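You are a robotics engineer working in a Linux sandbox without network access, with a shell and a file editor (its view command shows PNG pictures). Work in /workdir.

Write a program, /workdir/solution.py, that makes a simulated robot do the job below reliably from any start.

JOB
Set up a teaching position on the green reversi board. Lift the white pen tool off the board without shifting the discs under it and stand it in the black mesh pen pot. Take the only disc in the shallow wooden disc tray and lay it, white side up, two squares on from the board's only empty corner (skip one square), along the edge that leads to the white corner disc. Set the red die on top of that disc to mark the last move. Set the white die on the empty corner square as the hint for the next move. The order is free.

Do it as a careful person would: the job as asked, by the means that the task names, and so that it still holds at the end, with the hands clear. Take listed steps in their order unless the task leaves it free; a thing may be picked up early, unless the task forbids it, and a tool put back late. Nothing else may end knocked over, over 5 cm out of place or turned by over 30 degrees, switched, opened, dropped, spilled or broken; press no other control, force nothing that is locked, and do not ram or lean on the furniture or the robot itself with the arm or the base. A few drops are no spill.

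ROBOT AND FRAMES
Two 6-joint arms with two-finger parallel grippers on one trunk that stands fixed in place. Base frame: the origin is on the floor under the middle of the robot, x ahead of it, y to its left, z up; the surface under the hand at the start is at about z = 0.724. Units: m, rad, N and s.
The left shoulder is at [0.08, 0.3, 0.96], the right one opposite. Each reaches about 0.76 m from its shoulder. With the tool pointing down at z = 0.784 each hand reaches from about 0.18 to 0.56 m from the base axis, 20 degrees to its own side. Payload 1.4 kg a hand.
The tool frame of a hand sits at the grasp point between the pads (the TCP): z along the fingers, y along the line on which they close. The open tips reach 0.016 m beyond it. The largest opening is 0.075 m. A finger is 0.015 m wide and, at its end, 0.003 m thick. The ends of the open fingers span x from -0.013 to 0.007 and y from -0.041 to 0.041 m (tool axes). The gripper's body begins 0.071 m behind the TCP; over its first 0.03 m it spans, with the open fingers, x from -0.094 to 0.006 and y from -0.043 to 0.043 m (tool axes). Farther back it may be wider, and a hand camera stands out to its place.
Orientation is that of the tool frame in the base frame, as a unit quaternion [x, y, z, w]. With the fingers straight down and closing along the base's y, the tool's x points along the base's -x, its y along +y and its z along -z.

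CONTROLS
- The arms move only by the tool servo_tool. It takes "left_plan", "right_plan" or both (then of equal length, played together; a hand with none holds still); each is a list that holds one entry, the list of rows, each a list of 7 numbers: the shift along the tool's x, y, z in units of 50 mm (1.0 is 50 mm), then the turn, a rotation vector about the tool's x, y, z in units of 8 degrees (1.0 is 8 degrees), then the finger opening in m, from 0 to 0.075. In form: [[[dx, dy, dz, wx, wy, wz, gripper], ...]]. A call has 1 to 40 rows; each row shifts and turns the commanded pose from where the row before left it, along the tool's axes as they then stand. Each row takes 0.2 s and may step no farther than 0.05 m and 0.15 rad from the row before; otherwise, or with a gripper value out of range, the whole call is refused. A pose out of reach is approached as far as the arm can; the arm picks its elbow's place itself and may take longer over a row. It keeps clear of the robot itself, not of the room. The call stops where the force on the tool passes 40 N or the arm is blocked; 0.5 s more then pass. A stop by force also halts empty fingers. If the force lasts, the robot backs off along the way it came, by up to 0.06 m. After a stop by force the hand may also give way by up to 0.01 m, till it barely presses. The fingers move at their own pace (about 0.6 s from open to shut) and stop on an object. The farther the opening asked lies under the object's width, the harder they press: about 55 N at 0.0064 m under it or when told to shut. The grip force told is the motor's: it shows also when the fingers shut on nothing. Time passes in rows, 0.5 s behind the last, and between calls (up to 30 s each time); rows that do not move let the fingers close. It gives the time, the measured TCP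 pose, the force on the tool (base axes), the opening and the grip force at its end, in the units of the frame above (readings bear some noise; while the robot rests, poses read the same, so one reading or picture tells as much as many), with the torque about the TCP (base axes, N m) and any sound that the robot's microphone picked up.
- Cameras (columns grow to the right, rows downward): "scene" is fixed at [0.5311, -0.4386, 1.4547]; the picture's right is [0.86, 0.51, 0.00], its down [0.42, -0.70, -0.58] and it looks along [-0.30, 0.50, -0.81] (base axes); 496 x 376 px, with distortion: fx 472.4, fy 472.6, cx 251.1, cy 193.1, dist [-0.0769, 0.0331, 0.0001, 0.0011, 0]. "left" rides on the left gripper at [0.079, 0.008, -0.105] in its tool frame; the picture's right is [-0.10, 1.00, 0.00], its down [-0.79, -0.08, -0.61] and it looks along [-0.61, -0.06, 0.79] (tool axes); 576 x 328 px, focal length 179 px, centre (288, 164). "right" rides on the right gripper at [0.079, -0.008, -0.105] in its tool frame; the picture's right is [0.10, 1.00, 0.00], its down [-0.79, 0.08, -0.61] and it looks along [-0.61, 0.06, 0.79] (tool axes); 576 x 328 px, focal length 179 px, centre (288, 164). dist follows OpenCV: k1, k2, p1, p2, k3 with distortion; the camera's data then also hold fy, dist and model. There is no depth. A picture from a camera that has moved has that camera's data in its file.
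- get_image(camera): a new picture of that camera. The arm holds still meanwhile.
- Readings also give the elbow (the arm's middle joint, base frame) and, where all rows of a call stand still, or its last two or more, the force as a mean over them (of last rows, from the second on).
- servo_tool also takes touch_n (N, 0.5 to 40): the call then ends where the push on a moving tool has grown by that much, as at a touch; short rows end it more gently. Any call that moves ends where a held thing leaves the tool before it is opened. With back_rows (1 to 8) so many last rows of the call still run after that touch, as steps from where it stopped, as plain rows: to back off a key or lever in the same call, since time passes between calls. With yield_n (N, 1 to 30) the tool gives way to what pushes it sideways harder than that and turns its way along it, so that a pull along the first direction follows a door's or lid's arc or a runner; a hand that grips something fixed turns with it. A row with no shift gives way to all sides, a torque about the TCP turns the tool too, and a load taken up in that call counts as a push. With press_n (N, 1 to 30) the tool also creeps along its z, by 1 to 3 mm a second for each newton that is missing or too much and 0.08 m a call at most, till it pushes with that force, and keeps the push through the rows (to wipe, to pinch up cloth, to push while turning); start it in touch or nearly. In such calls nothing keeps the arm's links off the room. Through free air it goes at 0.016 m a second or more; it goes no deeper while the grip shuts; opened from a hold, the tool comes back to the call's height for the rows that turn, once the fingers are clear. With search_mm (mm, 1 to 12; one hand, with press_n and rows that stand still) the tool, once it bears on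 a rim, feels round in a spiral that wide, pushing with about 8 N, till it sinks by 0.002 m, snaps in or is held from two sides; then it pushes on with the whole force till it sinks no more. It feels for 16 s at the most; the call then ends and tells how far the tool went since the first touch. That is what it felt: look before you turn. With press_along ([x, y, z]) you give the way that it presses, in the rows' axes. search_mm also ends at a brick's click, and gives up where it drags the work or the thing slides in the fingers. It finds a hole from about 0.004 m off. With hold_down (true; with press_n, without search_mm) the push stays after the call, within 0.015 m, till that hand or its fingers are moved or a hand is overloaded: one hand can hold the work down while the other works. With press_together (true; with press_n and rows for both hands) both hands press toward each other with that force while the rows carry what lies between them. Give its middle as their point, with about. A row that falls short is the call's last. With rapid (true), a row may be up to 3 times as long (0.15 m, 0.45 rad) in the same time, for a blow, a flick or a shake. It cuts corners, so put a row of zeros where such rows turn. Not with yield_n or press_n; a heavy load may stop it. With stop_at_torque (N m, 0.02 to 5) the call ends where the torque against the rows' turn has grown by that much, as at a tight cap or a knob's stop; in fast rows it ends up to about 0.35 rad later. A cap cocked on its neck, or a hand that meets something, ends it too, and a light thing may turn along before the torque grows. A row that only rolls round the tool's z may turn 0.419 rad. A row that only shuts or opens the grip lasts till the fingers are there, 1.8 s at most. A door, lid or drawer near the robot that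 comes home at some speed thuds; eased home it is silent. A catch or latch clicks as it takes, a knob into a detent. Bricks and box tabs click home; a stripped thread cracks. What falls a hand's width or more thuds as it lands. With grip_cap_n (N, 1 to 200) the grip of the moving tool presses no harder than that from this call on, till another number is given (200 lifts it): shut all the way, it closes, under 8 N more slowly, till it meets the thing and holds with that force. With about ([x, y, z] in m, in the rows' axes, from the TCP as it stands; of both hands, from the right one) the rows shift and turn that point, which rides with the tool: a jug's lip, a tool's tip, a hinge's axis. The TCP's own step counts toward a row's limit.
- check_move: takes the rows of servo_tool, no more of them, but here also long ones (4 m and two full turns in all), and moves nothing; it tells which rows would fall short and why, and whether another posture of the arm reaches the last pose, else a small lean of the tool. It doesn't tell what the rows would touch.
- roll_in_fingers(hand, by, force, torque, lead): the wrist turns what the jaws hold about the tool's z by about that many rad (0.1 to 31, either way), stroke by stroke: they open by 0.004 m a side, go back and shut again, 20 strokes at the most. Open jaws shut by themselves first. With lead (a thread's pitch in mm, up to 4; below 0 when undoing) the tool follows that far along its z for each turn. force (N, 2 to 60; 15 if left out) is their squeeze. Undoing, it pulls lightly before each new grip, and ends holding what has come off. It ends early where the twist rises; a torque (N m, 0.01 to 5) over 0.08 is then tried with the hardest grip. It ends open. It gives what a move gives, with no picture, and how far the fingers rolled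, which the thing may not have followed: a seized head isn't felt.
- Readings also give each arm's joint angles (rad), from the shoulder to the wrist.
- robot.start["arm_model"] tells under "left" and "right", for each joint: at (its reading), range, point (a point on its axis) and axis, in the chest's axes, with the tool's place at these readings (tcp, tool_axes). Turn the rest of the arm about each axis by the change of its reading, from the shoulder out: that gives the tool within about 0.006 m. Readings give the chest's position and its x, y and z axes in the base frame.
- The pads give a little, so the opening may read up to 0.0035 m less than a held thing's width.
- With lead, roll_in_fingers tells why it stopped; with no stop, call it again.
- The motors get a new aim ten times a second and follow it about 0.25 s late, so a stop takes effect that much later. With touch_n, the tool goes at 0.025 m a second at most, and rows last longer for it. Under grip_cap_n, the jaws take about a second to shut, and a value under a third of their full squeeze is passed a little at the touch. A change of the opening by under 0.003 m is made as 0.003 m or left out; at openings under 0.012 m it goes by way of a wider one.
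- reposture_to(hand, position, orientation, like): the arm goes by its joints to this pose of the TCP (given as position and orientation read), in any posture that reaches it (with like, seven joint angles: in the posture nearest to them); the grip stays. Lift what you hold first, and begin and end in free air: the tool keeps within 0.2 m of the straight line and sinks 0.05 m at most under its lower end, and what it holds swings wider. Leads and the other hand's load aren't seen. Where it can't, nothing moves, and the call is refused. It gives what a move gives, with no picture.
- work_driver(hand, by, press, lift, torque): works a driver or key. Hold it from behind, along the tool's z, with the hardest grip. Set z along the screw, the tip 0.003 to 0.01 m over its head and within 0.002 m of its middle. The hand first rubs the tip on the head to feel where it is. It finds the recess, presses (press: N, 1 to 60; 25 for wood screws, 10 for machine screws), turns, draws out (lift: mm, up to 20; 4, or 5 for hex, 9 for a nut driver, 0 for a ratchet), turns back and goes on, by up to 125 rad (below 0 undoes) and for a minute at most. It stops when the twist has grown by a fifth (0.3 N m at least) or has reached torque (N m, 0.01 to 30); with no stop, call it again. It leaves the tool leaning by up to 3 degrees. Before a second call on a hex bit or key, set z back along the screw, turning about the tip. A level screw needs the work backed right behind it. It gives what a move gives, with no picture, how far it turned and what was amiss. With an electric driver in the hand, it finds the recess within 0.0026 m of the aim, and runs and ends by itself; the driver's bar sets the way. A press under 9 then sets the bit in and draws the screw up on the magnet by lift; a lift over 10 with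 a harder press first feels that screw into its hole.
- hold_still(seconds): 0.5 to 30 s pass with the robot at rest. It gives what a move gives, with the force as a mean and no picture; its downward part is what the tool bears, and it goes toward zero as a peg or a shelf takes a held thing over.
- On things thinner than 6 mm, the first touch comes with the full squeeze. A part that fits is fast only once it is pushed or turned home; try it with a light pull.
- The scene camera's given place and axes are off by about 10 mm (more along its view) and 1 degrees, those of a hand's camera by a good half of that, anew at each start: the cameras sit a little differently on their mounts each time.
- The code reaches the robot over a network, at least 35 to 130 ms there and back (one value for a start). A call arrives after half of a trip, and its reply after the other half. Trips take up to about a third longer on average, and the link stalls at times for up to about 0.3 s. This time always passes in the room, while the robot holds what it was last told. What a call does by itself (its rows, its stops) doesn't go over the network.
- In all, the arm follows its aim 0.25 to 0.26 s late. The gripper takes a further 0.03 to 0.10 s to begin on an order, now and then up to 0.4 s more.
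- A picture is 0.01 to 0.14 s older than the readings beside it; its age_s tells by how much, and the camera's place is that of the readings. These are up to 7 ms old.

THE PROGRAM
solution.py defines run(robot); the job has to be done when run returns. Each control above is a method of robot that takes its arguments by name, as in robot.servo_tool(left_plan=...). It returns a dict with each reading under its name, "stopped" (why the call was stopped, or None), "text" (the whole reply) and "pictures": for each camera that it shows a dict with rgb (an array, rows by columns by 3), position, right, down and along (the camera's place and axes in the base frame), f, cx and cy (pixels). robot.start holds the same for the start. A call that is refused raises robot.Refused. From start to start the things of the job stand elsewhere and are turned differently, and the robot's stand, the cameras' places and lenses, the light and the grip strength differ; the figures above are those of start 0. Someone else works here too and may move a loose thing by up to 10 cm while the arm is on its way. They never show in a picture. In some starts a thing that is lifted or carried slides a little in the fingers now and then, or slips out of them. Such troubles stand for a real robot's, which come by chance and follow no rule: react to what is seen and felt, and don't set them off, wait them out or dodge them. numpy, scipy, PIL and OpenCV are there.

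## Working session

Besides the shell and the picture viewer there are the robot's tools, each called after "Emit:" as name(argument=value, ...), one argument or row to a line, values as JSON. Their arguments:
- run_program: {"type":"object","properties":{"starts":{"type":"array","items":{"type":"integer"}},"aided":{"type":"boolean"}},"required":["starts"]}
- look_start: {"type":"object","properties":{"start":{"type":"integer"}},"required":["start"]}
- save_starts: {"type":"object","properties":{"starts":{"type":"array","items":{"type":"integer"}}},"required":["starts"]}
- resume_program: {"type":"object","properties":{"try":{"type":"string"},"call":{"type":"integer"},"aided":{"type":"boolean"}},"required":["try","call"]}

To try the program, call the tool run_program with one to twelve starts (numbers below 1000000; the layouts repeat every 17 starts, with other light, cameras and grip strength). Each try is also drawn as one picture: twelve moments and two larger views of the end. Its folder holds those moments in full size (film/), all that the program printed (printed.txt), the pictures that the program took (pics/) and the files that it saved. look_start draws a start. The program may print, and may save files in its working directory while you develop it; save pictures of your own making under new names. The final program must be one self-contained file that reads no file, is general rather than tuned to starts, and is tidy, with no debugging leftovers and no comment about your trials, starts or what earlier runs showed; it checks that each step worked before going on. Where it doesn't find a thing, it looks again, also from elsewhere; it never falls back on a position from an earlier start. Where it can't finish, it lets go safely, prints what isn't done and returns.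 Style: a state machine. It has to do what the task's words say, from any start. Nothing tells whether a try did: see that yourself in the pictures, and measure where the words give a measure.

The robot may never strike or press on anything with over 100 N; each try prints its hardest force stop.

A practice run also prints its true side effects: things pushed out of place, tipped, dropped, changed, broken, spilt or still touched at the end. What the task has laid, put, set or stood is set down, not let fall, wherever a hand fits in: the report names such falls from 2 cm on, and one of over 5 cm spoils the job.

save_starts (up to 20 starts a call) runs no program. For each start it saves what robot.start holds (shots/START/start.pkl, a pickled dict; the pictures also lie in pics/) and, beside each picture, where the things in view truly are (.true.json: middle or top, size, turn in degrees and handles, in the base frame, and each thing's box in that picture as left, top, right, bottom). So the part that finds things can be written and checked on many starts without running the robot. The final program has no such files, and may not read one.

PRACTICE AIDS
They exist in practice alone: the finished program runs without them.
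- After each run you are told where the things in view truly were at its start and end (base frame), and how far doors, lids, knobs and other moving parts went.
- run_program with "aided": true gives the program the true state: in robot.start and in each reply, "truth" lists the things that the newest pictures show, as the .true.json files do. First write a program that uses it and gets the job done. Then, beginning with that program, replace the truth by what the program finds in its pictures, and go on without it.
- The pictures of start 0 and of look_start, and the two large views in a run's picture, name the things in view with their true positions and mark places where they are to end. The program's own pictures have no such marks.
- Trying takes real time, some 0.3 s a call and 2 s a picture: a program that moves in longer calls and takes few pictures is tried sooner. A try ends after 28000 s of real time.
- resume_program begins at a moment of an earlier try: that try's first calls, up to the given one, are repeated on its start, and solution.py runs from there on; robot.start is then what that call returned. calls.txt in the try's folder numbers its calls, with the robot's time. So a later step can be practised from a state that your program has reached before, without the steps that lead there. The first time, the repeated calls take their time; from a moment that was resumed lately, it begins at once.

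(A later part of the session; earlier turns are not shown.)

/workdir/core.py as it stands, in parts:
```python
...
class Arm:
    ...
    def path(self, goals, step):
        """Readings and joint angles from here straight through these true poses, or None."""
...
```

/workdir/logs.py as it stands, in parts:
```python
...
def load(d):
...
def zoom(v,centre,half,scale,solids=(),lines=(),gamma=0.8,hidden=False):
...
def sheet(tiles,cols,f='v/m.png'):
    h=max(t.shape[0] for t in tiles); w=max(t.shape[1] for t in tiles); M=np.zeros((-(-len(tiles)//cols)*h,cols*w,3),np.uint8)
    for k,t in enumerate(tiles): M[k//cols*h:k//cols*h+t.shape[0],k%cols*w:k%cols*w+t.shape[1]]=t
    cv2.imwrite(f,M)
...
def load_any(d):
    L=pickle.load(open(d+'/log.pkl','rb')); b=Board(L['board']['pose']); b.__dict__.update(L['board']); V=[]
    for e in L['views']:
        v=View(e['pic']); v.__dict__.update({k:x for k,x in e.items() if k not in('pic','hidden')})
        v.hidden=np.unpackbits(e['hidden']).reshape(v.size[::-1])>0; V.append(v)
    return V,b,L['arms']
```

```bash
cd /workdir; cat src/a_geometry.py src/b_view.py; cat dev.py; cat logs.py; ls runs | tail -15
```

```text
"""Set up a reversi teaching position with a two-armed robot.

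The board's grid is the yardstick: every picture that shows it corrects a model of
where the hands and cameras truly are. A state machine surveys the table, does the
next open step, and surveys again until the position stands.
"""
import copy
import functools
import itertools

import cv2
import numpy as np
from scipy.optimize import minimize
from scipy.spatial.distance import cdist
from scipy.spatial.transform import Rotation

# Sizes of the things, in m.
TABLE_GUESS = 0.724
SQUARE = 0.042
BOARD_HEIGHT, BOARD_HALF, BOARD_RIM = 0.024, 0.190, 0.007
TRAY_HALF, TRAY_HEIGHT, TRAY_FLOOR, TRAY_WALL = np.array([0.08, 0.0475]), 0.018, 0.0055, 0.005
DISC_RADIUS, DISC_HEIGHT = 0.017, 0.0063
DIE = 0.016
PEN_HALF, PEN_WIDTH, PEN_HEIGHT = 0.0675, 0.012, 0.011
POT_RADIUS, POT_FOOT_RADIUS, POT_HEIGHT, POT_FLOOR = 0.039, 0.035, 0.097, 0.004
PENCIL_LENGTH = 0.175
BOTTLE_RADIUS, BOTTLE_HEIGHT = 0.019, 0.096

HOVER = 0.04  # height above a grasp at which the hand travels and looks
SPARE = 0.016  # opening beyond a thing's width
# Turn, pitch and roll of the tool in rad, and its height over the board in m.
CALIBRATION_VIEWS = [(0.0, 0.25, 0.0, 0.2), (0.8, 0.1, 0.2, 0.17), (-0.9, 0.45, -0.2, 0.17), (0.3, 0.55, 0.0, 0.1)]
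# Arm, bearing from its shoulder in rad and distance in m of the spots that are looked at.
SURVEY_VIEWS = [("left", 0.05, 0.36), ("left", -0.35, 0.44), ("left", -0.7, 0.33), ("right", 0.95, 0.44),
                ("right", 0.4, 0.36), ("right", 0.0, 0.42), ("left", 0.4, 0.44), ("left", -1.0, 0.46)]
BOARD_VIEWS = [None, ("left", -0.6, 0.42), ("right", 0.4, 0.42), ("left", -1.0, 0.46)]  # None: the fixed camera
TRIES, TROUBLES = 5, 16  # for one thing, and in all

UP = np.array([0.0, 0.0, 1.0])
FINGERS_DOWN = np.diag([-1.0, 1.0, -1.0])


class Trouble(Exception):
    """A step went wrong in a way that another try may mend."""


# ---------------------------------------------------------------- geometry

def rotation(vector):
    return cv2.Rodrigues(np.asarray(vector, float))[0]


def rotvec(matrix):
    return Rotation.from_matrix(matrix[:3, :3]).as_rotvec()


def frame(axes, origin):
    pose = np.eye(4)
    pose[:3, :3], pose[:3, 3] = axes, origin
    return pose


def inverse(pose):
    return frame(pose[:3, :3].T, -pose[:3, :3].T @ pose[:3, 3])


def twist(six):
    return frame(rotation(six[3:]), six[:3])


def untwist(pose):
    return np.r_[pose[:3, 3], rotvec(pose)]


def transform(pose, points):
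    return np.asarray(points) @ pose[:3, :3].T + pose[:3, 3]


def shifted(pose, shift):
    return frame(pose[:3, :3], pose[:3, 3] + shift)


def heading(angle):
    return np.array([np.cos(angle), np.sin(angle), 0.0])


def tool_axes(yaw, pitch, roll=0.0):
    """Fingers down, camera behind; a positive pitch leans the tips toward the yaw."""
    return rotation(yaw * UP) @ FINGERS_DOWN @ rotation([roll, 0, 0]) @ rotation([0, -pitch, 0])


def upright(position, yaw=0.0):
    return frame(rotation(yaw * UP), position)


def yaw_of(pose):
    return np.arctan2(pose[1, 0], pose[0, 0])


def unit(vector):
    return vector / np.linalg.norm(vector)


def apart(first, second):
    """The level distance of two poses."""
    return np.linalg.norm(first[:2, 3] - second[:2, 3])


def lattice(*axes):
    return np.stack(np.meshgrid(*axes, indexing="ij"), -1).reshape(-1, len(axes))


def box(half, height):
    return lattice([-half[0], half[0]], [-half[1], half[1]], [0, height])


def circle(radius, height, count=24):
    angle = np.linspace(0, 2 * np.pi, count, endpoint=False)
    return np.c_[radius * np.cos(angle), radius * np.sin(angle), np.full(count, height)]


def best(options):
    """The best of these (rating, value) pairs, or None."""
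    rated = [option for option in options if option[0] is not None]
    return max(rated, key=lambda option: option[0]) if rated else None


def jacobian(function, size, step=1e-5):
    base = function(np.zeros(size))
    return base, np.array([(function(d) - base) / step for d in np.eye(size) * step]).T


# ---------------------------------------------------------------- pictures

def camera_pose(picture):
    axes = np.array([picture["right"], picture["down"], picture["along"]]).T
    return frame(Rotation.from_matrix(axes).as_matrix(), picture["position"])


def sample(image, pixels, outside=0.0):
    """The image's values at any array of pixel positions."""
    flat = np.asarray(pixels, np.float32).reshape(-1, 2)
    block = np.zeros((len(flat) // 1024 + 1, 1024, 2), np.float32)
    block.reshape(-1, 2)[:len(flat)] = flat
    values = cv2.remap(image, block, None, cv2.INTER_LINEAR, borderMode=cv2.BORDER_CONSTANT,
                       borderValue=[outside] * 4)
    return values.reshape((-1,) + image.shape[2:])[:len(flat)].reshape(np.shape(pixels)[:-1] + image.shape[2:])


def ramp(values, low, high):
    return np.clip((values - low) / (high - low), 0, 1).astype(np.float32)


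def blur(image, sigma):
    return cv2.GaussianBlur(image, (0, 0), sigma)


def beyond(corners, pixels):
    """How far each pixel lies outside the convex hull of these corners."""
    hull = cv2.convexHull(corners.astype(np.float32))[:, 0]
    edge = np.roll(hull, -1, 0) - hull
    normal = edge[:, ::-1] * np.float32([1, -1]) / (np.linalg.norm(edge, axis=1)[:, None] + 1e-9)
    return (normal @ np.float32(pixels).T - (hull * normal).sum(1)[:, None]).max(0)


def coverage(corners, pixels, softness):
    """How much of each pixel lies in the convex hull of these corners."""
    return np.clip(0.5 - beyond(corners, pixels) / softness, 0, 1)


def fill(image, corners, value):
    hull = cv2.convexHull(np.round(corners * 8).astype(np.int32))
    return cv2.fillConvexPoly(image, hull, value, shift=3)


class View:
    """A picture with its camera."""

    def __init__(self, picture):
        self.rgb = np.asarray(picture["rgb"], np.float32)
        self.size = np.array(self.rgb.shape[1::-1])
        self.focal = np.array([picture["f"], picture.get("fy", picture["f"])])
        self.centre = np.array([picture["cx"], picture["cy"]]) - 0.5
        self.distortion = np.array(picture.get("dist", np.zeros(5)), float)
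        self.given = camera_pose(picture)
        self.pose = self.given.copy()
        red, green, blue = np.moveaxis(blur(self.rgb, 0.6), 2, 0)
        self.green = (ramp((np.minimum(green, 1.4 * blue) - red) / (red + green + blue + 40), 0.04, 0.10)
                      * ramp(1.35 * green - blue, 0, 15))

    def sort_colours(self, white, table):
        """How surely each pixel shows each colour, given this camera's white and some points on the table."""
        rgb = blur(self.rgb, 0.5) / np.float32(white)
        rgb /= np.percentile(rgb.mean(2), 96)
        red, green, blue = np.moveaxis(rgb, 2, 0)
        most, coolness = rgb.max(2), blue / (red + 0.01)
        spots = self.project(table)
        wood = sample(coolness, spots)[sample(red, spots) > 0.7]
        wood = np.clip(np.percentile(wood, 60), 0.62, 0.85) if len(wood) > 200 else 0.73
        paleness = (coolness - wood) / (1 - wood)
        reddish = ramp((red - 1.9 * green + 0.9 * blue) / (red + green + blue + 0.6), 0.03, 0.09)
        wooden = ramp(red, 0.3, 0.45) * (1 - reddish)
        self.colours = {
            "white": ramp(paleness, 0.3, 0.65) * ramp(red / (most + 0.01), 0.7, 0.85) * ramp(blue, 0.35, 0.65),
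            "red": reddish,
            "black": ramp(most, 0.55, 0.35),
            "amber": ramp(coolness / wood - 0.5 * red, 0.42, 0.3) * wooden,
            "wood": ramp(paleness, 0.4, 0.2) * wooden,
            "green": ramp((green - red) / (most + 0.1), -0.03, 0.08),
        }

    def project(self, points, pose=None):
        pose = self.pose if pose is None else pose
        local = (np.asarray(points) - pose[:3, 3]) @ pose[:3, :3]
        x, y = np.moveaxis(local[..., :2] / np.maximum(local[..., 2:], 1e-3), -1, 0)
        if self.distortion.any():
            k1, k2, p1, p2, k3 = self.distortion
            r = np.minimum(x * x + y * y, 2)
            scale = 1 + r * (k1 + r * (k2 + r * k3))
            x, y = (x * scale + 2 * p1 * x * y + p2 * (r + 2 * x * x),
                    y * scale + 2 * p2 * x * y + p1 * (r + 2 * y * y))
        return np.clip(np.stack([x, y], -1) * self.focal + self.centre, -5000, 5000)

    def rays(self, pixels):
        flat = (np.asarray(pixels, float) - self.centre) / self.focal
        if self.distortion.any():
            flat = cv2.undistortPoints(flat.reshape(-1, 1, 2), np.eye(3), self.distortion).reshape(flat.shape)
        return np.concatenate([flat, np.ones(flat.shape[:-1] + (1,))], -1)

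    def ground(self, pixels, height):
        """Where the pixels' rays meet a level plane."""
        rays = self.rays(pixels) @ self.pose[:3, :3].T
        return self.pose[:3, 3] + rays * (height - self.pose[2, 3]) / np.minimum(rays[..., 2:], -1e-3)

    def scale(self, point):
        """Pixels to the metre at a point."""
        return self.focal[0] / np.linalg.norm(self.pose[:3, 3] - point)

    def inside(self, pixels, margin=2):
        return ((pixels >= margin) & (pixels <= self.size - 1 - margin)).all(-1)

    def silhouette(self, solids, margin=0):
        mask = np.zeros(self.size[::-1], np.uint8)
        for solid in solids:
            ahead = solid[(solid - self.pose[:3, 3]) @ self.pose[:3, 2] > 0.04]
            if len(ahead) > 2:
                fill(mask, self.project(ahead), 1)
        return cv2.dilate(mask, np.ones((2 * margin + 1,) * 2)) > 0



# ================= development wrapper =================
import pickle, time, sys, traceback
np.set_printoptions(precision=1, suppress=True, linewidth=220)
class Dev:
    def __init__(s): s.truth={}; s.views=[]; s.job=None; s.state=''; s.calls=0; s.dice=None; s.Bt=None; s.t=0; s.events=[]; s.first={}; s.last={}
    def note(s, reply):
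        T=reply.get('truth')
        if not T: return
        s.raw=T; s.fresh=set()
        for t in T:
            if t['name']=='board square a eight': s.Bt=frame(np.eye(3),np.array(t['top'])+[3.5*SQUARE,-3.5*SQUARE,0])
        if s.Bt is None: return
        for t in T:
            if t['name']=='reversi disc':
                c=np.array(t['centre'])-s.Bt[:3,3]; d=np.linalg.norm(Board.CELLS+[0,0,0.003]-c,axis=1); k=int(d.argmin())
                if d[k]<0.02 and k not in [6, 7, 15, 22, 23, 31, 39, 48, 51, 52, 55, 59, 60, 62]: s.first.setdefault(k,c); s.last[k]=c
        dice=[t for t in T if t['name']=='dice']
        def put(n,t): s.truth[n]=t; s.fresh.add(n)
        if s.dice is None and len(dice)==2: s.dice=True; put('red die',dice[0]); put('white die',dice[1])
        elif len(dice)==2: put('red die',dice[0]); put('white die',dice[1])
        elif len(dice)==1 and s.dice:
            d=[np.linalg.norm(np.subtract(s.truth[n]['centre'],dice[0]['centre'])) for n in ('red die','white die')]
            n=('red die','white die')[int(np.argmin(d))]
            if min(d)>0.003 and s.job.name in ('red die','white die'): n=s.job.name
            put(n,dice[0])
        for t in T:
            n={'pen tool':'pen','pen pot':'pot','disc tray':'tray','hand gel cap':'gel','pencil':'pencil'}.get(t['name'])
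            if n and 'centre' in t: put(n,t)
            if t['name']=='reversi disc':
                c=np.array(t['centre'])-s.Bt[:3,3]
                d=np.linalg.norm(Board.CELLS+[0,0,0.003]-c,axis=1); k=int(d.argmin())
                if k in [6, 7, 15, 22, 23, 31, 39, 48, 51, 52, 55, 59, 60, 62] or d[k]>0.012 or abs(c[2]-0.003)>0.002: put('disc',t)
    def W(s):
        return s.job.rig.board.pose@inverse(s.Bt)
    def poses(s):
        out={}
        if s.Bt is None or not s.job.rig.board: return out
        for n,t in s.truth.items():
            z=t['foot_top_z'][0] if n!='gel' else 0.724
            out[n]=s.W()@upright([*t['centre'][:2],z],np.radians(t['yaw']) if n!='gel' else 0)
        return out
    def centres(s):
        return {n:transform(s.W(),t['centre']) for n,t in s.truth.items()} if s.Bt is not None and s.job.rig.board else {}
DEV=Dev()
class Proxy:
    def __init__(s,r): s.r=r; s.start=r.start; s.Refused=r.Refused
    def servo_tool(s,**k):
        r=s.r.servo_tool(**k); DEV.calls+=1; DEV.t=r['time']; DEV.reply=r
        extra=[l for l in r['text'].split('\n') if not l.startswith(('left_','right_','chest','time','left joints','right joints'))]
        if extra: print('   [%d] text'%DEV.calls,extra)
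        return r
    def get_image(s,**k):
        r=s.r.get_image(**k); DEV.calls+=1; DEV.note(r); DEV.pic=r['pictures'][k['camera']]; return r
_look=Rig.look
def look(self,camera):
    v=_look(self,camera); j=DEV.job
    DEV.views.append(dict(call=DEV.calls,camera=camera,pic=DEV.pic,pose=v.pose,fitted=v.fitted,hidden=np.packbits(v.hidden),state=DEV.state,name=j.name,
        arm=j.arm and j.arm.name,in_hand=j.in_hand,tools={h:(a.pose,a.opening) for h,a in self.arms.items()},truth=DEV.poses(),centres=DEV.centres(),raw=dict(DEV.truth),fresh=set(getattr(DEV,'fresh',()))))
    msg='   [%d] look %s fit %s'%(DEV.calls,camera,v.fitted)
    c=DEV.centres()
    if j.name in c and j.arm and DEV.state not in('survey',):
        msg+=' true in tool %s tilt %s'%(transform(inverse(j.arm.pose),c[j.name])*1e3,DEV.truth[j.name]['tilt'])
        if j.in_hand is not None: msg+=' held %s'%(transform(j.in_hand,[0,0,THINGS[j.name].points[:,2].max()/2])*1e3)
    print(msg); return v
Rig.look=look
_follow=Rig.follow
def follow(self,arm,path):
    _follow(self,arm,path)
    print('   [%d] t%.0f %s %d rows to'%(DEV.calls,DEV.t,arm.name,len(path)-1),arm.pose[:3,3]*1e3,'err',(arm.reading[:3,3]-path[-1][0][:3,3])*1e3,'F',arm.force,'open %.1f'%(arm.opening*1e3))
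Rig.follow=follow
def _err(n):
    w=DEV.job.world; T=DEV.poses()
    if n not in w.where: return n+' ?'
    if n not in T: return n+' %s'%(w.where[n][:3,3]*1e3)
    return n+' e%s'%((w.where[n]-T[n])[:3,3]*1e3)
_rec=World.recognise
def rec(self,views,held):
    _rec(self,views,held)
    print('   [%d] recognise'%DEV.calls,len(views),' '.join(_err(n) for n in SHAPES),'end %.2f'%DEV.end,'off',[float(round(1e3*np.linalg.norm(self.where[n][:3,3]-self.target(n)),1)) for n in list(THINGS)[:3] if n in self.where and 'disc' in self.where])
World.recognise=rec
_so=stands_out
def stands_out(views,colour,points):
    r=_so(views,colour,points)
    if colour=='white': DEV.end=r.max()
    return r
DEV.end=0
_fit=World.fit
def fit(self,name,views,guess,*a,**k):
    q,p=_fit(self,name,views,guess,*a,**k)
    if len(views)<3: print('   [%d] fit'%DEV.calls,name,'q %.2f'%q,'moved',untwist(inverse(guess)@p)[[0,1,5]]*[1e3,1e3,57.3])
    return q,p
World.fit=fit
def wrap(n):
    f=getattr(Job,n)
    def g(self,*a):
        DEV.state=n; print('==',n,self.name,'cpu %.0f'%time.process_time(),'call',DEV.calls); return f(self,*a)
    setattr(Job,n,g)
for n in STATES: wrap(n)
def run(robot):
    real=sys.stdout; sys.stdout=open('trace.txt','w')
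    DEV.job=job=Job(Proxy(robot)); DEV.note(robot.start)
    try: job.run()
    except Exception: traceback.print_exc(file=sys.stdout)
    b=job.rig.board; sys.stdout.close(); sys.stdout=real
    print(''.join([l for l in open('trace.txt') if not l.startswith(('   [','=='))])[-900:])
    print('discs',len(DEV.first),'largest shift %.1f mm'%(1e3*max([0]+[np.linalg.norm(DEV.first[k]-DEV.last[k]) for k in DEV.first])))
    pickle.dump(dict(views=DEV.views,board=b and b.__dict__,arms={h:a.__dict__ for h,a in job.rig.arms.items()}),open('log.pkl','wb'))
from core import *
import pickle,glob,sys,time
np.set_printoptions(precision=1,suppress=True,linewidth=220)
def load(d):
    L=pickle.load(open(d+'/log.pkl','rb')); b=Board(L['board']['pose']); b.__dict__.update(L['board']); V=[]
    for e in L['views']:
        v=View(e['pic']); v.__dict__.update({k:x for k,x in e.items() if k not in('pic','hidden')})
        v.hidden=np.unpackbits(e['hidden']).reshape(v.size[::-1])>0; V.append(v)
    b.votes,b.lights=[np.zeros(64)],[[] for _ in range(64)]
    cal=[v for v in V if v.state=='calibrate'][:13]
    for v in cal[:1]+[v for v in cal[1:] if v.fitted][:8]:
        if v.camera=='scene': v.pose=[u for u in V if u.camera=='scene'][-1].pose
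        b.note(v)
    b.__dict__.pop('light',None)
    return V,b,L['arms']
def zoom(v,centre,half,scale,solids=(),lines=(),gamma=0.8,hidden=False):
    c=np.round(v.project(centre)).astype(int); img=v.rgb[...,::-1]
    img=(255*(img/255)**gamma).astype(np.uint8)
    if hidden: img=img.copy(); img[v.hidden,0]=200
    M=np.float32([[scale,0,(half-c[0])*scale],[0,scale,(half-c[1])*scale]])
    out=cv2.warpAffine(img,M,(int(2*half*scale),)*2,flags=cv2.INTER_CUBIC)
    for s,col in solids:
        p=(v.project(s)-c+half)*scale; h=cv2.convexHull(np.round(p*8).astype(np.int32)); cv2.polylines(out,[h],True,col,1,cv2.LINE_AA,3)
    for s,col in lines:
        p=(v.project(s)-c+half)*scale; cv2.polylines(out,[np.round(p*8).astype(np.int32)],False,col,1,cv2.LINE_AA,3)
    cv2.putText(out,'%d %s'%(v.call,v.camera),(3,14),0,0.5,(0,255,255),1); return out
def sheet(tiles,cols,f='v/m.png'):
    h=max(t.shape[0] for t in tiles); w=max(t.shape[1] for t in tiles); M=np.zeros((-(-len(tiles)//cols)*h,cols*w,3),np.uint8)
    for k,t in enumerate(tiles): M[k//cols*h:k//cols*h+t.shape[0],k%cols*w:k%cols*w+t.shape[1]]=t
    cv2.imwrite(f,M)
def paint(V,b):
    W={c:b.white_in([v for v in V if v.camera==c and v.state=='calibrate' and v.fitted]) for c in('left','right')}
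    W['scene']=b.white_in([v for v in V if v.camera=='scene' and v.fitted][:1])
    T=b.table_beside([v for v in V if v.camera=='scene' and v.fitted][0])
    for v in V:
        if v.camera in W: v.sort_colours(W[v.camera],T)
    return W
RUNS=['runs/009_start%d'%s for s in (1,3,7,10,14)]+sorted(glob.glob('runs/011_start*'))

def load_any(d):
    L=pickle.load(open(d+'/log.pkl','rb')); b=Board(L['board']['pose']); b.__dict__.update(L['board']); V=[]
    for e in L['views']:
        v=View(e['pic']); v.__dict__.update({k:x for k,x in e.items() if k not in('pic','hidden')})
        v.hidden=np.unpackbits(e['hidden']).reshape(v.size[::-1])>0; V.append(v)
    return V,b,L['arms']
023_start145
023_start146
023_start147
024_start1001
024_start1002
024_start1003
024_start1004
024_start1005
024_start1006
024_start1007
024_start1008
024_start1009
024_start1010
024_start1011
024_start1012
```

```bash
cd /workdir; grep -v "^   \[.*look" runs/024_start1001/trace.txt | awk '/== approach red die/{p=1} p' | cut -c1-220 | grep -v "text" | head -150
```

```text
== approach red die cpu 12 call 69
   [70] t148 right 14 rows to [ 264.2 -384.2  988. ] err [ 0.8 -0.1  1.7] F [-2.5  1.6 -1.7] open 75.0
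   [71] t152 left 16 rows to [514.3 108.7 788.4] err [-1.4  0.   1.7] F [-5.4  2.1  0.5] open 46.2
   [73] fit red die q 0.00 moved [33.2 -1.2  1. ]
Trouble: the red die isn't where it was.
== recover red die cpu 13 call 73
   [74] t156 left 5 rows to [516.  107.5 834.1] err [ 1.  -0.8 -3.2] F [ 0.   0.1 -1.5] open 32.3
== survey red die cpu 13 call 74
   [75] t160 left 15 rows to [262.1 382.4 991.8] err [-1.3 -1.7  5. ] F [ 0.  -0.2 -2.6] open 32.3
   [77] t163 left 7 rows to [391.1 320.3 964.5] err [ 1.   1.9 -2.5] F [-3.8 -0.6 -1.8] open 32.3
   [79] t166 left 8 rows to [445.7 158.6 969.2] err [-0.6 -0.6  2.4] F [-5.6  2.3 -2. ] open 32.3
   [81] t169 left 10 rows to [290.1 104.8 969. ] err [-0.1 -1.5  2.8] F [ 3.6 -1.6  1.6] open 32.3
   [82] recognise 4 tray e[-0.2  0.6  0. ] pot e[ 1.8 -1.9  0. ] bottle [593.2 208.2 726.7] red die e[0.9 0.9 0. ] pen e[-3.5  0.2  0.3] disc e[ 0.4 -0.4  0. ] white die e[1.  0.3 0. ] end 0.00 off [1.9, 182.8, 274.3]
== approach red die cpu 16 call 82
   [83] t175 left 14 rows to [587.8  94.1 788.6] err [ 0.2  0.8 -0.6] F [-6.9  2.4  0.6] open 32.3
   [85] fit red die q 0.84 moved [-0.9 -0.5 -4.8]
   [87] t179 left 2 rows to [590.1  94.2 783.3] err [ 1.5 -1.2 10.5] F [-3.4  0.8  3.8] open 32.1
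Trouble: something is in the left hand's way.
== recover red die cpu 17 call 87
   [89] t182 left 5 rows to [587.5  95.4 820.4] err [ -2.5   1.  -12.3] F [-0.3 -0.7 -2.3] open 32.3
== survey red die cpu 17 call 89
   [90] t187 left 17 rows to [262.3 384.9 989.5] err [-0.7 -0.5  2.9] F [ 1.2 -1.4 -1.4] open 32.3
   [92] t190 left 7 rows to [391.8 317.1 965.7] err [ 1.7 -1.6 -1.3] F [-2.  -0.3 -0.7] open 32.3
   [94] t192 left 8 rows to [444.7 160.4 968. ] err [-1.7  1.1  1.3] F [-5.6  2.  -1.8] open 32.3
   [96] t196 left 10 rows to [290.4 106.4 968.1] err [-0.   0.   1.9] F [ 3.5 -1.5  1.6] open 32.3
   [97] recognise 4 tray e[-0.3  0.8  0. ] pot e[ 2.2 -0.8  0. ] bottle [592.6 208.2 726.7] red die e[0.9 0.7 0. ] pen e[-3.6  0.4  0.3] disc e[ 0.4 -0.4  0. ] white die e[1.1 0.3 0. ] end 0.00 off [1.9, 182.8, 274.3]
== approach white die cpu 19 call 97
   [98] t202 left 15 rows to [483.9 228.1 787.3] err [ 0.5  1.  -1.8] F [-4.8  1.8  0.1] open 32.3
   [100] fit white die q 0.95 moved [0.3 0.6 6.3]
   [101] t204 left 2 rows to [483.2 229.8 773.3] err [-1.4 -0.6  0.6] F [-5.3  1.   0.7] open 32.3
   [102] fit white die q 0.93 moved [-0.3  0.7 -6.1]
== pick white die cpu 20 call 102
   [103] t206 left 2 rows to [483.2 232.8 759.7] err [-0.1  1.4 -0.3] F [ 2.1 -0.4  1.2] open 32.3
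   [104] t207 left 1 rows to [483.8 231.  754. ] err [ 0.6 -0.1  1.2] F [-1.9  0.3  2.1] open 32.3
   [105] t208 left 1 rows to [482.7 231.7 749. ] err [-0.5  0.1  0.2] F [-0.2  0.   2.2] open 32.1
   [107] t212 left 6 rows to [481.3 231.5 785.8] err [-1.7 -0.  -2.3] F [-0.4  0.  -2.2] open 15.5
== place white die cpu 20 call 107
   [108] t215 left 11 rows to [356.3  -7.7 817.5] err [ 3.  -0.6  5.4] F [-2.   4.1 -0.1] open 15.3
   [110] t217 left 3 rows to [352.1  -7.  789.1] err [-0.8  0.8 -1.5] F [0.8 0.1 2.4] open 15.3
   [112] t218 left 1 rows to [351.5  -7.8 780.6] err [-0.7  0.5  0.5] F [-1.3  0.7  0.6] open 15.3
   [113] t219 left 1 rows to [352.4  -7.9 774.3] err [-0.2 -0.  -0.7] F [-0.8  0.3  1.8] open 15.3
   [114] t221 left 1 rows to [353.6  -9.1 774.1] err [ 0.9 -1.4  2.6] F [-0.3  0.3  2.8] open 15.3
   [115] t222 left 1 rows to [353.8  -8.8 773.9] err [ 1.  -1.1  1.9] F [ 0.1 -0.2  3.6] open 15.3
   [116] t223 left 1 rows to [353.8  -8.7 773.8] err [ 1.  -1.   1.8] F [-0.8  0.8  4. ] open 15.3
   [119] t228 left 5 rows to [350.5  -5.5 806.4] err [-2.3  4.3 -7.7] F [-0.2 -0.3 -2.4] open 28.2
== survey white die cpu 20 call 119
   [120] t233 left 20 rows to [262.5 385.5 986.2] err [-0.2 -0.5 -0.6] F [-2.  -0.5 -1.5] open 28.2
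   [122] t236 left 7 rows to [388.6 318.  967.4] err [-1.5 -0.6  0.5] F [-3.8  0.6 -1.4] open 28.2
   [124] t238 left 8 rows to [448.6 158.5 967.9] err [ 2.1 -0.4  1.3] F [-6.6  1.2 -2.3] open 28.2
   [126] t242 left 10 rows to [290.3 106.4 968.6] err [-0.1  0.3  2.2] F [ 3.3 -2.9  0.9] open 28.2
   [127] recognise 4 tray e[-0.2  1.   0. ] pot e[ 2. -1.  0.] bottle [592.9 207.9 726.7] red die e[0.9 0.8 0. ] pen e[-3.5  0.3  0.3] disc e[ 0.4 -0.4  0. ] white die e[0.8 0.2 0. ] end 0.00 off [1.9, 182.8, 2.0]
== approach pen cpu 22 call 127
   [128] t246 left 11 rows to [262.  385.9 984. ] err [-1.7  1.9 -2.6] F [-2.3 -1.2 -1.4] open 28.2
   [129] t250 right 15 rows to [ 399.7 -190.2  816.3] err [-2.8 -0.9 -0.3] F [-3.3 -1.3  0. ] open 75.0
   [131] fit pen q 0.97 moved [ 0.   0.  -0.1]
   [132] t255 right 2 rows to [ 402.8 -187.4  799.8] err [ 1.4 -1.2 -0.7] F [-1.4 -0.1  1.1] open 27.2
   [133] fit pen q 0.94 moved [ 0.1  0.1 -0.3]
== pick pen cpu 22 call 133
   [134] t257 right 2 rows to [ 400.2 -188.2  786.4] err [-2.  -1.5 -1.1] F [0.6 0.2 1.3] open 27.2
   [135] t258 right 1 rows to [ 401.  -187.2  781.6] err [-0.8 -0.3  1.1] F [-1.3 -0.4  1.3] open 27.2
   [136] t259 right 1 rows to [ 403.4 -186.2  776.4] err [ 1.6  0.6 -0.4] F [0.5 0.4 2.3] open 27.2
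   [138] t263 right 6 rows to [ 401.4 -186.7  817.5] err [-0.2  0.5  1.8] F [-4.  -1.9 -1.3] open 11.9
== hand_over pen cpu 22 call 138
   [139] t269 right 20 rows to [342.  -31.9 852.1] err [ 1.  -2.1 -4.4] F [ 0.8 -0.9  1.7] open 11.9
   [140] t270 right 1 rows to [338.2 -30.8 858. ] err [-1.8 -0.7  1.3] F [ 2.2  0.3 -2.3] open 11.9
   [141] t272 right 1 rows to [338.9 -29.9 856.4] err [-0.9  0.2 -0.6] F [-1.7 -2.2  2.5] open 11.9
   [143] t277 left 16 rows to [336.6  30.7 975.3] err [0.7 0.4 0.5] F [-1.2  2.3 -1.5] open 42.3
   [144] t279 left 3 rows to [333.4  17.2 952.4] err [-0.5 -2.1  1.3] F [-0.3  0.2  1.5] open 42.3
   [145] t280 left 3 rows to [335.4  13.  933.9] err [1.3 0.5 1.4] F [0.2 0.  1.1] open 42.3
   [146] t282 left 2 rows to [333.8   9.  922.6] err [-0.4 -0.  -0.5] F [0.3 1.3 1.6] open 42.3
   [147] t283 left 1 rows to [333.7   7.2 918.4] err [-0.5 -0.1 -0.1] F [0.5 1.8 1.2] open 42.3
   [150] t288 right 5 rows to [339.7 -83.8 874.9] err [1.7 1.2 2.6] F [ 1.1  1.1 -1.2] open 41.8
== insert pen cpu 24 call 150
   [151] t294 right 22 rows to [ 262.6 -386.3  985.1] err [ 0.  -1.  -1.1] F [-2.3  1.6 -2.4] open 41.8
   [152] t298 left 13 rows to [433.2 318.2 980.8] err [-0.2 -1.   0.8] F [-4.  -0.8 -1.6] open 10.5
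   [154] fit pot q 0.93 moved [0.4 0.2 0. ]
   [155] t300 left 2 rows to [435.9 320.1 962.9] err [-0.6 -0.8  1.3] F [-0.7 -0.3  1.3] open 10.5
   [156] t301 left 2 rows to [439.3 321.9 946. ] err [ 0.4  0.4 -0.2] F [ 0.5 -0.9  1.2] open 10.5
   [157] t302 left 2 rows to [440.6 322.5 930.6] err [-0.5 -0.3 -0.7] F [0.  0.5 1.6] open 10.5
   [158] t304 left 3 rows to [436.9 308.6 916.2] err [-0.3  0.5 -0.2] F [0.5 1.  1.8] open 10.5
   [159] t306 left 2 rows to [440.7 307.2 896.6] err [ 0.3  0.1 -0.2] F [0.1 1.1 1.8] open 10.5
   [160] t307 left 2 rows to [443.4 307.4 877.4] err [-0.2  0.1  0.4] F [-0.5  1.2  2.3] open 10.5
   [161] t308 left 2 rows to [445.5 307.3 867.7] err [ 0.4 -0.2  0.6] F [-0.1  0.4  1.6] open 10.5
   [162] t309 left 1 rows to [445.8 307.9 857.5] err [-0.7  0.1 -0.7] F [-0.6  0.1  1.2] open 10.5
   [163] t311 left 1 rows to [451.7 308.  856.2] err [3.9 0.5 6. ] F [-2.4 -0.2  3.9] open 10.5
   [165] t315 left 8 rows to [449.  307.3 921. ] err [-2.6 -1.4 -5.1] F [-0.2  0.3 -2.6] open 41.7
== survey pen cpu 24 call 165
   [166] t318 left 10 rows to [264.1 384.7 988.5] err [0.7 0.8 2. ] F [-0.4  0.4 -1. ] open 41.7
   [168] t321 left 7 rows to [390.8 318.6 963.9] err [ 0.6 -0.5 -3.2] F [-3.9 -0.7 -1.1] open 41.7
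   [170] t324 left 8 rows to [444.9 157.7 969.2] err [-1.5 -1.3  2.7] F [-6.3  1.6 -1.3] open 41.7
   [172] t327 left 10 rows to [291.3 106.5 968.2] err [1.1 0.5 1.9] F [ 3.6 -1.5  2.5] open 41.7
   [173] recognise 4 tray e[-0.4  0.8  0. ] pot e[ 0.4 -2.5  0. ] bottle [593.  207.4 726.7] red die e[0.9 0.9 0. ] pen ? disc e[ 0.5 -0.3  0. ] white die e[0.7 0.1 0. ] end 0.55 off [2.0, 182.7, 2.1]
== approach red die cpu 26 call 173
   [174] t333 left 18 rows to [586.3  86.1 788.8] err [-0.2 -1.6 -0.3] F [-6.9  3.5  1.4] open 41.7
   [176] fit red die q 0.92 moved [ 0.1  0.1 -2.1]
   [177] t336 left 2 rows to [587.4  92.3 775.4] err [-0.8  0.6  2.3] F [ 1.2 -0.2  1.6] open 31.6
   [178] fit red die q 0.93 moved [ 0.1  0.1 -1.6]
== pick red die cpu 27 call 178
   [179] t338 left 2 rows to [589.5  90.7 762.4] err [ 1.5 -0.9  2.7] F [-2.   0.   0.9] open 31.6
   [180] t339 left 1 rows to [590.1  90.7 755.2] err [ 2.1 -1.   2.6] F [-1.7 -0.2  2.2] open 31.6
   [181] t340 left 1 rows to [589.7  90.6 750.3] err [ 1.9 -1.1  1.8] F [-2.3  0.5  3. ] open 31.6
   [182] t341 left 1 rows to [589.3  90.9 749.1] err [ 1.3 -0.3  0.2] F [ 0.5 -1.4  0.8] open 31.8
Trouble: the red die isn't in the left hand.
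== recover red die cpu 27 call 183
Trouble: the left arm fell short.
== recover red die cpu 27 call 184
   [186] t347 left 5 rows to [582.5  96.8 788.2] err [ -6.9   3.1 -11.4] F [ 1.  -0.1 -1.4] open 39.6
== survey red die cpu 27 call 186
   [187] t353 left 21 rows to [265.4 386.9 991.7] err [2.9 0.8 5.1] F [ 0.   0.6 -0.5] open 39.6
   [189] t356 left 7 rows to [390.1 317.  964.4] err [-0.  -1.6 -2.5] F [-4.5  0.2 -1.3] open 39.6
   [191] t358 left 8 rows to [445.9 160.1 966.5] err [-0.4  1.3 -0.2] F [-5.6  2.4 -1.5] open 39.6
   [193] t362 left 10 rows to [288.9 105.7 968.3] err [-1.2 -0.2  2. ] F [ 4.1 -1.8  1.3] open 39.6
   [194] recognise 4 tray e[-0.3  0.8  0. ] pot e[ 0.9 -3.7  0. ] bottle [593.5 207.4 726.7] red die e[0.9 0.8 0. ] pen ? disc e[ 0.4 -0.3  0. ] white die e[0.7 0.  0. ] end 0.53 off [1.9, 182.7, 2.1]
== approach red die cpu 29 call 194
   [195] t368 left 14 rows to [587.3  90.6 791.4] err [-0.4 -2.6  2.3] F [-7.5  2.6  1.4] open 39.6
   [197] fit red die q 0.80 moved [-0.8 -0.3 -6.1]
   [199] t372 left 2 rows to [588.4  91.7 783.4] err [-0.4 -4.  10.5] F [ 1.3 -0.7  4.2] open 31.6
Trouble: something is in the left hand's way.
== recover red die cpu 30 call 199
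   [200] t374 left 5 rows to [585.5  92.3 828.6] err [-2.8  0.6 -4.2] F [ 2.  -0.8 -1.9] open 31.6
== survey red die cpu 30 call 200
   [201] t378 left 17 rows to [266.1 387.5 991.5] err [3.1 2.1 4.7] F [ 0.3 -1.1 -1.4] open 31.6
   [203] t381 left 7 rows to [390.8 317.  966.3] err [ 0.7 -1.6 -0.7] F [-4.2  0.1 -1.4] open 31.6
   [205] t384 left 8 rows to [443.2 159.4 966.6] err [-3.3  0.  -0.3] F [-6.   1.9 -2.6] open 31.6
   [207] t387 left 10 rows to [289.5 107.7 968.3] err [-0.8  1.5  1.9] F [ 2.7 -0.8  1.6] open 31.6
   [208] recognise 4 tray e[-0.2  0.9  0. ] pot e[ 0.1 -3.   0. ] bottle [593.9 206.9 726.7] red die e[0.9 0.8 0. ] pen ? disc e[ 0.4 -0.5  0. ] white die e[0.7 0.2 0. ] end 0.54 off [2.0, 182.8, 1.9]
== approach red die cpu 32 call 208
   [209] t393 left 14 rows to [590.8  90.2 790.5] err [ 3.2 -2.9  1.4] F [-7.1  2.2  0.9] open 31.6
   [211] fit red die q 0.83 moved [-0.8 -0.3 -5.5]
   [213] t396 left 2 rows to [591.   90.7 783. ] err [ 2.3 -5.2 10.1] F [-0.8 -1.2  3.9] open 31.6
Trouble: something is in the left hand's way.
== recover red die cpu 33 call 213
   [215] t400 left 5 rows to [584.6  94.9 818.8] err [ -6.3   4.  -13.6] F [ 3.5 -2.  -2.6] open 31.6
== survey red die cpu 33 call 215
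   [216] t404 left 17 rows to [264.8 389.5 990.3] err [2.  4.1 3.5] F [ 0.6 -1.7 -2.2] open 31.6
   [218] t407 left 7 rows to [391.  318.1 964.5] err [ 0.9 -0.5 -2.4] F [-2.   0.2 -1. ] open 31.6
   [220] t410 left 8 rows to [444.3 158.2 969. ] err [-2.1 -1.1  2.3] F [-5.6  2.1 -2.1] open 31.6
   [222] t413 left 10 rows to [289.5 106.  969. ] err [-0.7 -0.1  2.6] F [ 3.7 -1.9  0.4] open 31.6
   [223] recognise 4 tray e[-0.4  0.8  0. ] pot e[ 0.9 -2.6  0. ] bottle [593.1 207.7 726.7] red die e[0.9 0.7 0. ] pen ? disc e[ 0.3 -0.4  0. ] white die e[ 0.7 -0.   0. ] end 0.57 off [1.9, 182.8, 2.2]
== finish red die cpu 35 call 223
   [224] t417 left 11 rows to [265.6 385.  983.8] err [ 1.9  0.7 -3. ] F [-2.  -1.5 -0.7] open 31.6
Not done: red die.
```

```bash
cd /workdir; cat src/d_arm.py
```

```text
# ---------------------------------------------------------------- arms

# A finger's sections: z, x of its back and front edge, thickness.
FINGER = [(0.016, -0.0027, 0.0065, 0.0021), (0.004, -0.011, 0.007, 0.0038), (-0.006, -0.019, 0.007, 0.0057),
          (-0.014, -0.026, 0.007, 0.007), (-0.053, -0.05, 0.007, 0.024), (-0.071, -0.06, 0.007, 0.024)]
HAND_BODY = lattice(np.linspace(-0.094, 0.006, 6), np.linspace(-0.048, 0.048, 5), [-0.068, -0.101])
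WRIST = np.vstack([circle(0.045, z, 10) for z in (-0.13, -0.16, -0.2)]) - [0.044, 0, 0]
HAND_CAMERA = lattice([0.03, 0.06, 0.1], [-0.025, 0, 0.025], [-0.13, -0.09])
PINCH = np.array([0.0, 0.0, 0.012])
WIDE_OPEN = 0.075


def finger(side, opening):
    """The corners of a finger's sections in the tool frame."""
    return np.array([[(x, side * (opening / 2 + y), z) for x in (back, front) for y in (0, thickness)]
                     for z, back, front, thickness in FINGER])


def hand_points(opening):
    corners = np.concatenate([finger(side, opening) for side in (-1, 1)], 1)
    edges = np.linspace(corners[:-1], corners[1:], 3, endpoint=False).reshape(-1, 3)
    return np.vstack([edges, HAND_BODY, WRIST, HAND_CAMERA])


class Arm:
    """Kinematics of one arm and a Kalman filter for how it departs from its readings."""

    JOINTS = [0, 1, 3, 4, 5, 6]
    # The filter's state: the camera's mount, the joints' offsets and give, the shoulder's pose, and all else.
    MOUNT, OFFSET, FLEX, BASE, REST = slice(0, 6), slice(6, 12), slice(12, 18), slice(18, 24), slice(24, 30)
    ERROR = np.r_[[0] * 12, [0, 0.001, 0.0004, 0.008, 0.016, 0], [0, 0, 0, 0, -0.02, 0], [0] * 6]
    SPREAD = np.ravel([[0.005, 0.005, 0.011, 0.009, 0.009, 0.009], [0.005, 0.01, 0.01, 0.06, 0.05, 0.05],
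                       [0, 0.0005, 0.0007, 0.004, 0.008, 0], [0.022, 0.022, 0.022, 0.005, 0.006, 0.02],
                       [0.0006, 0.0006, 0.0006, 0.002, 0.002, 0.002]])
    LINK_WEIGHTS = np.array([14.4, 9.6, 4.6, 3.9, 6.9])
    PLAY = np.array([0.003, 0.0006, 0.0003, 0.0004, 0.0013, 0.0006])
    FRICTION = np.array([0.003, 0.012, 0.004, 0.003, 0.004, 0.004])

    def __init__(self, name, start):
        self.name = name
        model, chest = start["arm_model"][name], np.array(start["chest position"])
        self.home = np.array(model["at"])[self.JOINTS]
        self.limits = np.array(model["range"])[self.JOINTS]
        self.points = np.array(model["point"])[self.JOINTS] + chest
        self.axes = np.array(model["axis"])[self.JOINTS]
        self.axes /= np.linalg.norm(self.axes, axis=1)[:, None]
        self.tool = frame(Rotation.from_matrix(np.array(model["tool_axes"]).T).as_matrix(), model["tcp"] + chest)
        self.forget()
        self.joints, self.slack, self.sense = self.home.copy(), np.zeros(6), np.zeros(6)
        self.read(start)
        self.mount = inverse(self.reading) @ camera_pose(start["pictures"][name])
        self.command = self.reading.copy()
        self.grip, self.sag, self.pressing = min(self.opening, WIDE_OPEN), np.zeros(6), False

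    def read(self, reply):
        joints = np.array(reply[self.name + "_joint angles"])[self.JOINTS]
        moved = joints - self.joints
        self.slack = np.clip(self.slack - np.where(abs(moved) > 0.0015, moved, 0), -self.PLAY, self.PLAY)
        keep = np.ones(30)
        keep[self.REST] = np.exp(-np.linalg.norm(moved) / 0.4)
        self.error *= keep
        self.cover = self.cover * np.outer(keep, keep) + np.diag(self.SPREAD ** 2 * (1 - keep ** 2))
        self.joints = joints
        self.reading = frame(Rotation.from_quat(reply[self.name + "_orientation"]).as_matrix(),
                             reply[self.name + "_position"])
        self.opening = reply[self.name + "_opening"]
        self.force = np.array(reply[self.name + "_wrist_force"])

    def forget(self):
        self.error, self.cover = self.ERROR.copy(), np.diag(self.SPREAD ** 2)

    def chain(self, joints):
        """The tool's pose and the joints' points and axes."""
        turn, shift, points, axes = np.eye(3), np.zeros(3), [], []
        for point, axis, angle in zip(self.points, self.axes, joints - self.home):
            points.append(turn @ point + shift)
            axes.append(turn @ axis)
            turn = turn @ rotation(axis * angle)
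            shift = points[-1] - turn @ point
        return frame(turn, shift) @ self.tool, np.array(points), np.array(axes)

    def solve(self, pose, seed=None, margin=0.06):
        """Joint angles that read as this pose, or None."""
        joints = np.array(self.home if seed is None else seed)
        scale = np.array([1, 1, 1, 0.2, 0.2, 0.2])
        for _ in range(30):
            tool, points, axes = self.chain(joints)
            miss = np.r_[pose[:3, 3] - tool[:3, 3], rotvec(pose @ inverse(tool))] * scale
            if np.linalg.norm(miss) < 3e-4:
                return joints
            rates = np.c_[np.cross(axes, tool[:3, 3] - points), axes] * scale
            step = np.linalg.solve(rates @ rates.T + 1e-4 * np.eye(6), rates @ miss)
            moved = np.clip(joints + step * min(1, 0.5 / abs(step).max()),
                            self.limits[:, 0] + margin, self.limits[:, 1] - margin)
            if abs(moved - joints).max() < 2e-4:
                break
            joints = moved
        return None

    def departure(self, joints, error):
        """The true tool frame in the tool frame that is read."""
        tool, points, axes = self.chain(joints)
        middles = np.r_[(points[1:5] + points[2:]) / 2, [transform(tool, [-0.04, 0, -0.09])]]
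        carried = np.triu(np.ones((6, 5)), -1) * self.LINK_WEIGHTS
        lever = carried @ middles - carried.sum(1)[:, None] * points
        torque = axes[:, 1] * lever[:, 0] - axes[:, 0] * lever[:, 1]
        bent = self.chain(joints + error[self.OFFSET] + error[self.FLEX] * torque + self.slack)[0]
        foot = frame(np.eye(3), self.points[0])
        return inverse(tool) @ foot @ twist(error[self.BASE]) @ inverse(foot) @ bent @ twist(error[self.REST])

    @property
    def pose(self):
        return self.reading @ self.departure(self.joints, self.error)

    def lens(self, error=None):
        """The hand camera's true pose in the tool frame."""
        return self.mount @ twist((self.error if error is None else error)[self.MOUNT])

    def camera(self, given, error=None):
        error = self.error if error is None else error
        return given @ inverse(self.mount) @ self.departure(self.joints, error) @ self.lens(error)

    def camera_cover(self, given):
        seen = inverse(self.camera(given))
        rates = jacobian(lambda d: untwist(seen @ self.camera(given, self.error + d)), len(self.error))[1]
        return rates @ self.cover @ rates.T

    def learn(self, residual, noise, gate):
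        """Filter step on residual(error) = 0; an outlier is left out."""
        error = self.error.copy()
        for _ in range(2):
            miss, rates = jacobian(lambda d: residual(error + d), len(error))
            miss = miss + rates @ (self.error - error)
            weight = np.linalg.inv(rates @ self.cover @ rates.T + noise)
            gain = self.cover @ rates.T @ weight
            error = self.error - gain @ miss
        if miss @ weight @ miss > gate:
            return False
        self.error, self.cover = error, self.cover - gain @ rates @ self.cover
        return True

    def learn_camera(self, given, seen, information):
        noise = 1.5 * np.linalg.inv(information) + np.diag([0.0002] * 3 + [0.0007] * 3) ** 2
        return self.learn(lambda error: untwist(inverse(seen) @ self.camera(given, error)), noise, 60)

    def reading_for(self, pose, seed=None, margin=0.06):
        """The reading at which the tool truly has this pose and its joint angles, or None."""
        joints = self.joints if seed is None else seed
        for _ in range(2):
            reading = pose @ inverse(self.departure(joints, self.error))
            joints = self.solve(reading, joints, margin)
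            if joints is None:
                return None
        return reading, joints

    def bearing(self, point):
        return np.arctan2(point[1] - self.points[0, 1], point[0] - self.points[0, 0])

    def ease(self, pose):
        """How far the joints stay from their limits and the elbow from stretched; -1 if out of reach."""
        solved = self.reading_for(pose)
        if solved is None:
            return -1.0
        room = np.minimum(solved[1] - self.limits[:, 0], self.limits[:, 1] - solved[1])
        return min(room.min(), 2.9 - solved[1][2], 0.4 * (solved[1][2] - 0.5))

    def path(self, goals, step):
        """Readings and joint angles from here straight through these true poses, or None."""
        joints = self.solve(self.reading, self.joints, 0)
        path = [(self.reading, self.joints if joints is None else joints)]
        for goal in goals:
            first, last = path[-1], self.reading_for(goal, path[-1][1], 0.02)
            if last is None:
                return None
            count = max(np.linalg.norm(last[0][:3, 3] - first[0][:3, 3]) / step,
                        np.linalg.norm(last[1] - first[1]) / 0.11)
            for share in np.linspace(0, 1, int(count) + 2)[1:-1]:
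                joints = first[1] + share * (last[1] - first[1])
                swung = self.chain(joints)[0]
                straight = frame(swung[:3, :3], (first[0] + share * (last[0] - first[0]))[:3, 3])
                solved = self.solve(straight, joints, 0.02)
                path.append((swung, joints) if solved is None else (straight, solved))
            path.append(last)
        return path

    def drag(self, joints):
        """By how much friction makes the tool trail its command."""
        tool, points, axes = self.chain(joints)
        return self.FRICTION * self.sense @ np.c_[np.cross(axes, tool[:3, 3] - points), axes]

    def commands(self, path):
        """The commands that lead the soft arm along a path."""
        lag = np.r_[self.command[:3, 3] - self.reading[:3, 3], rotvec(self.command @ inverse(self.reading))]
        most = np.repeat([0.03, 0.1], 3)
        if not self.pressing:
            self.sag = np.clip(lag - self.drag(path[0][1]), -most, most)
        for (_, before), (reading, joints) in zip(path, path[1:]):
            self.sense = np.clip(self.sense + (joints - before) / 0.004, -1, 1)
            lead = self.sag + self.drag(joints)
            yield frame(rotation(lead[3:]) @ reading[:3, :3], reading[:3, 3] + lead[:3])

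    def rows(self, commands):
        rows = []
        for command in commands:
            step = inverse(self.command) @ command
            count = int(max(np.linalg.norm(step[:3, 3]) / 0.048, np.linalg.norm(rotvec(step)) / 0.14)) + 1
            turn = rotvec(step) / count
            rows += [[*(step[:3, 3] @ rotation(turn * k) / count / 0.05), *(turn / np.radians(8)), self.grip]
                     for k in range(count)]
            self.command = command
        return rows

    def solids(self):
        """The arm as convex sets of points."""
        pose, points = self.pose, self.chain(self.joints)[1]
        fingers = [finger(side, self.opening) for side in (-1, 1)]
        hand = [part.reshape(-1, 3) for sections in fingers for part in (sections[:4], sections[3:])]
        hand += [np.vstack([sections[-1] for sections in fingers] + [HAND_BODY]), WRIST, HAND_CAMERA]
        bulk = lattice(*[[-0.05, 0.05]] * 3)
        return ([transform(pose, part) for part in hand]
                + [np.vstack([points[k] + bulk, points[k + 1] + bulk]) for k in range(5)])

    def find_fingertip(self, view, side):
        """How well a fingertip stands out in a picture, and where."""
        part = finger(side, self.opening)[:3]
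        tip = view.project(part[0].mean(0), self.lens())
        window, field = (tip + lattice(range(-k, k + 1), range(-k, k + 1)) for k in (9, 25))
        wedge = blur(coverage(view.project(part.reshape(-1, 3), self.lens()), window, 1).reshape(19, 19), 0.7)
        match = cv2.matchTemplate(-sample(view.rgb[..., 1], field).reshape(51, 51), wedge, cv2.TM_CCOEFF_NORMED)
        fine = lattice(*[np.arange(0, 32, 0.125)] * 2)
        match = cv2.remap(match, np.float32(fine[:, ::-1].reshape(256, 256, 2)), None, cv2.INTER_CUBIC)
        return match.max(), tip + fine[match.argmax()] - 16

    def learn_fingertips(self, views):
        """Ties the camera to the open fingertips, once each was seen before a plain background."""
        scores, seen = zip(*[best(self.find_fingertip(view, side) for view in views) for side in (-1, 1)])
        tips = [finger(side, self.opening)[0].mean(0) for side in (-1, 1)]
        return min(scores) > 1.02 - 0.009 * len(views) and self.learn(
            lambda error: (views[0].project(tips, self.lens(error)) - seen).ravel(), 0.3 ** 2 * np.eye(4), 40)
```

```bash
cd /workdir; cat > an58.py <<'EOF'
from logs import *
V,b,A=load_any('runs/024_start1001')
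t=[]
for c in (85,176,178,197):
    v=[v for v in V if v.call==c][0]
    img=v.rgb[...,::-1].astype(np.uint8).copy()
    cv2.putText(img,str(c),(3,14),0,0.5,(0,255,255),1)
    t.append(img)
    T=v.tools['left'][0]; print(c,T[:3,3]*1e3,'z',T[:3,2]*100,'y',T[:3,1]*100, 'die',v.raw['red die'])
sheet(t,2)
v=[v for v in V if v.camera=='scene'][-1]
cv2.imwrite('v/m2.png',zoom(v,np.array([0.608,0.104,0.73]),80,5))
EOF
python3 an58.py; python3 - <<'EOF'
import json
T=json.load(open('/workdir/shots/15/pics/000_scene.true.json')) if __import__('os').path.exists('/workdir/shots/15/pics/000_scene.true.json') else None
import glob
print(glob.glob('/workdir/shots/15/**',recursive=True))
if T:
  for t in (T if isinstance(T,list) else T.get('things',[])):
    if 'disc'!=t['name'][-4:] and 'square' not in t['name']: print({k:v for k,v in t.items() if k!='box'})
EOF
```

```text
85 [588.5  94.3 788.1] z [ 39.2 -24.8 -88.6] y [74.5 65.1 14.7] die {'name': 'dice', 'centre': [0.608, 0.104, 0.732], 'size': [0.016, 0.016, 0.016], 'yaw': 34.0, 'tilt': 0, 'foot_top_z': [0.724, 0.74]}
176 [586.2  87.1 785.9] z [ 42.   17.9 -88.9] y [-61.7  77.6 -13.5] die {'name': 'dice', 'centre': [0.608, 0.104, 0.732], 'size': [0.016, 0.016, 0.016], 'yaw': 34.0, 'tilt': 0, 'foot_top_z': [0.724, 0.74]}
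178 [586.9  91.4 775. ] z [ 42.3  16.2 -89.1] y [-59.6  79.1 -13.8] die {'name': 'dice', 'centre': [0.608, 0.104, 0.732], 'size': [0.016, 0.016, 0.016], 'yaw': 34.0, 'tilt': 0, 'foot_top_z': [0.724, 0.74]}
197 [588.9  90.5 790.1] z [ 38.8 -25.2 -88.7] y [75.5 63.8 14.9] die {'name': 'dice', 'centre': [0.608, 0.104, 0.732], 'size': [0.016, 0.016, 0.016], 'yaw': 34.0, 'tilt': 0, 'foot_top_z': [0.724, 0.74]}
['/workdir/shots/15/', '/workdir/shots/15/start.pkl', '/workdir/shots/15/pics', '/workdir/shots/15/pics/000_scene.png', '/workdir/shots/15/pics/000_left.json', '/workdir/shots/15/pics/000_left.png', '/workdir/shots/15/pics/000_scene.json', '/workdir/shots/15/pics/000_scene.true.json', '/workdir/shots/15/pics/000_right.true.json', '/workdir/shots/15/pics/000_right.png', '/workdir/shots/15/pics/000_left.true.json', '/workdir/shots/15/pics/000_right.json']
{'name': 'pen tool', 'centre': [0.419, -0.161, 0.76], 'size': [0.135, 0.02, 0.011], 'yaw': -90.0, 'tilt': 0, 'foot_top_z': [0.754, 0.766]}
{'name': 'pen pot', 'top': [0.48, 0.34, 0.728], 'size': [0.055, 0.055], 'yaw': -90.0}
{'name': 'dice', 'centre': [0.533, 0.113, 0.732], 'size': [0.016, 0.016, 0.016], 'yaw': 38.0, 'tilt': 0, 'foot_top_z': [0.724, 0.74]}
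{'name': 'dice', 'centre': [0.502, 0.247, 0.732], 'size': [0.016, 0.016, 0.016], 'yaw': 142.0, 'tilt': 0, 'foot_top_z': [0.724, 0.74]}
{'name': 'pencil', 'centre': [0.497, 0.34, 0.801], 'size': [0.008, 0.007, 0.171], 'yaw': -90.0, 'tilt': 35, 'foot_top_z': [0.728, 0.873]}
```

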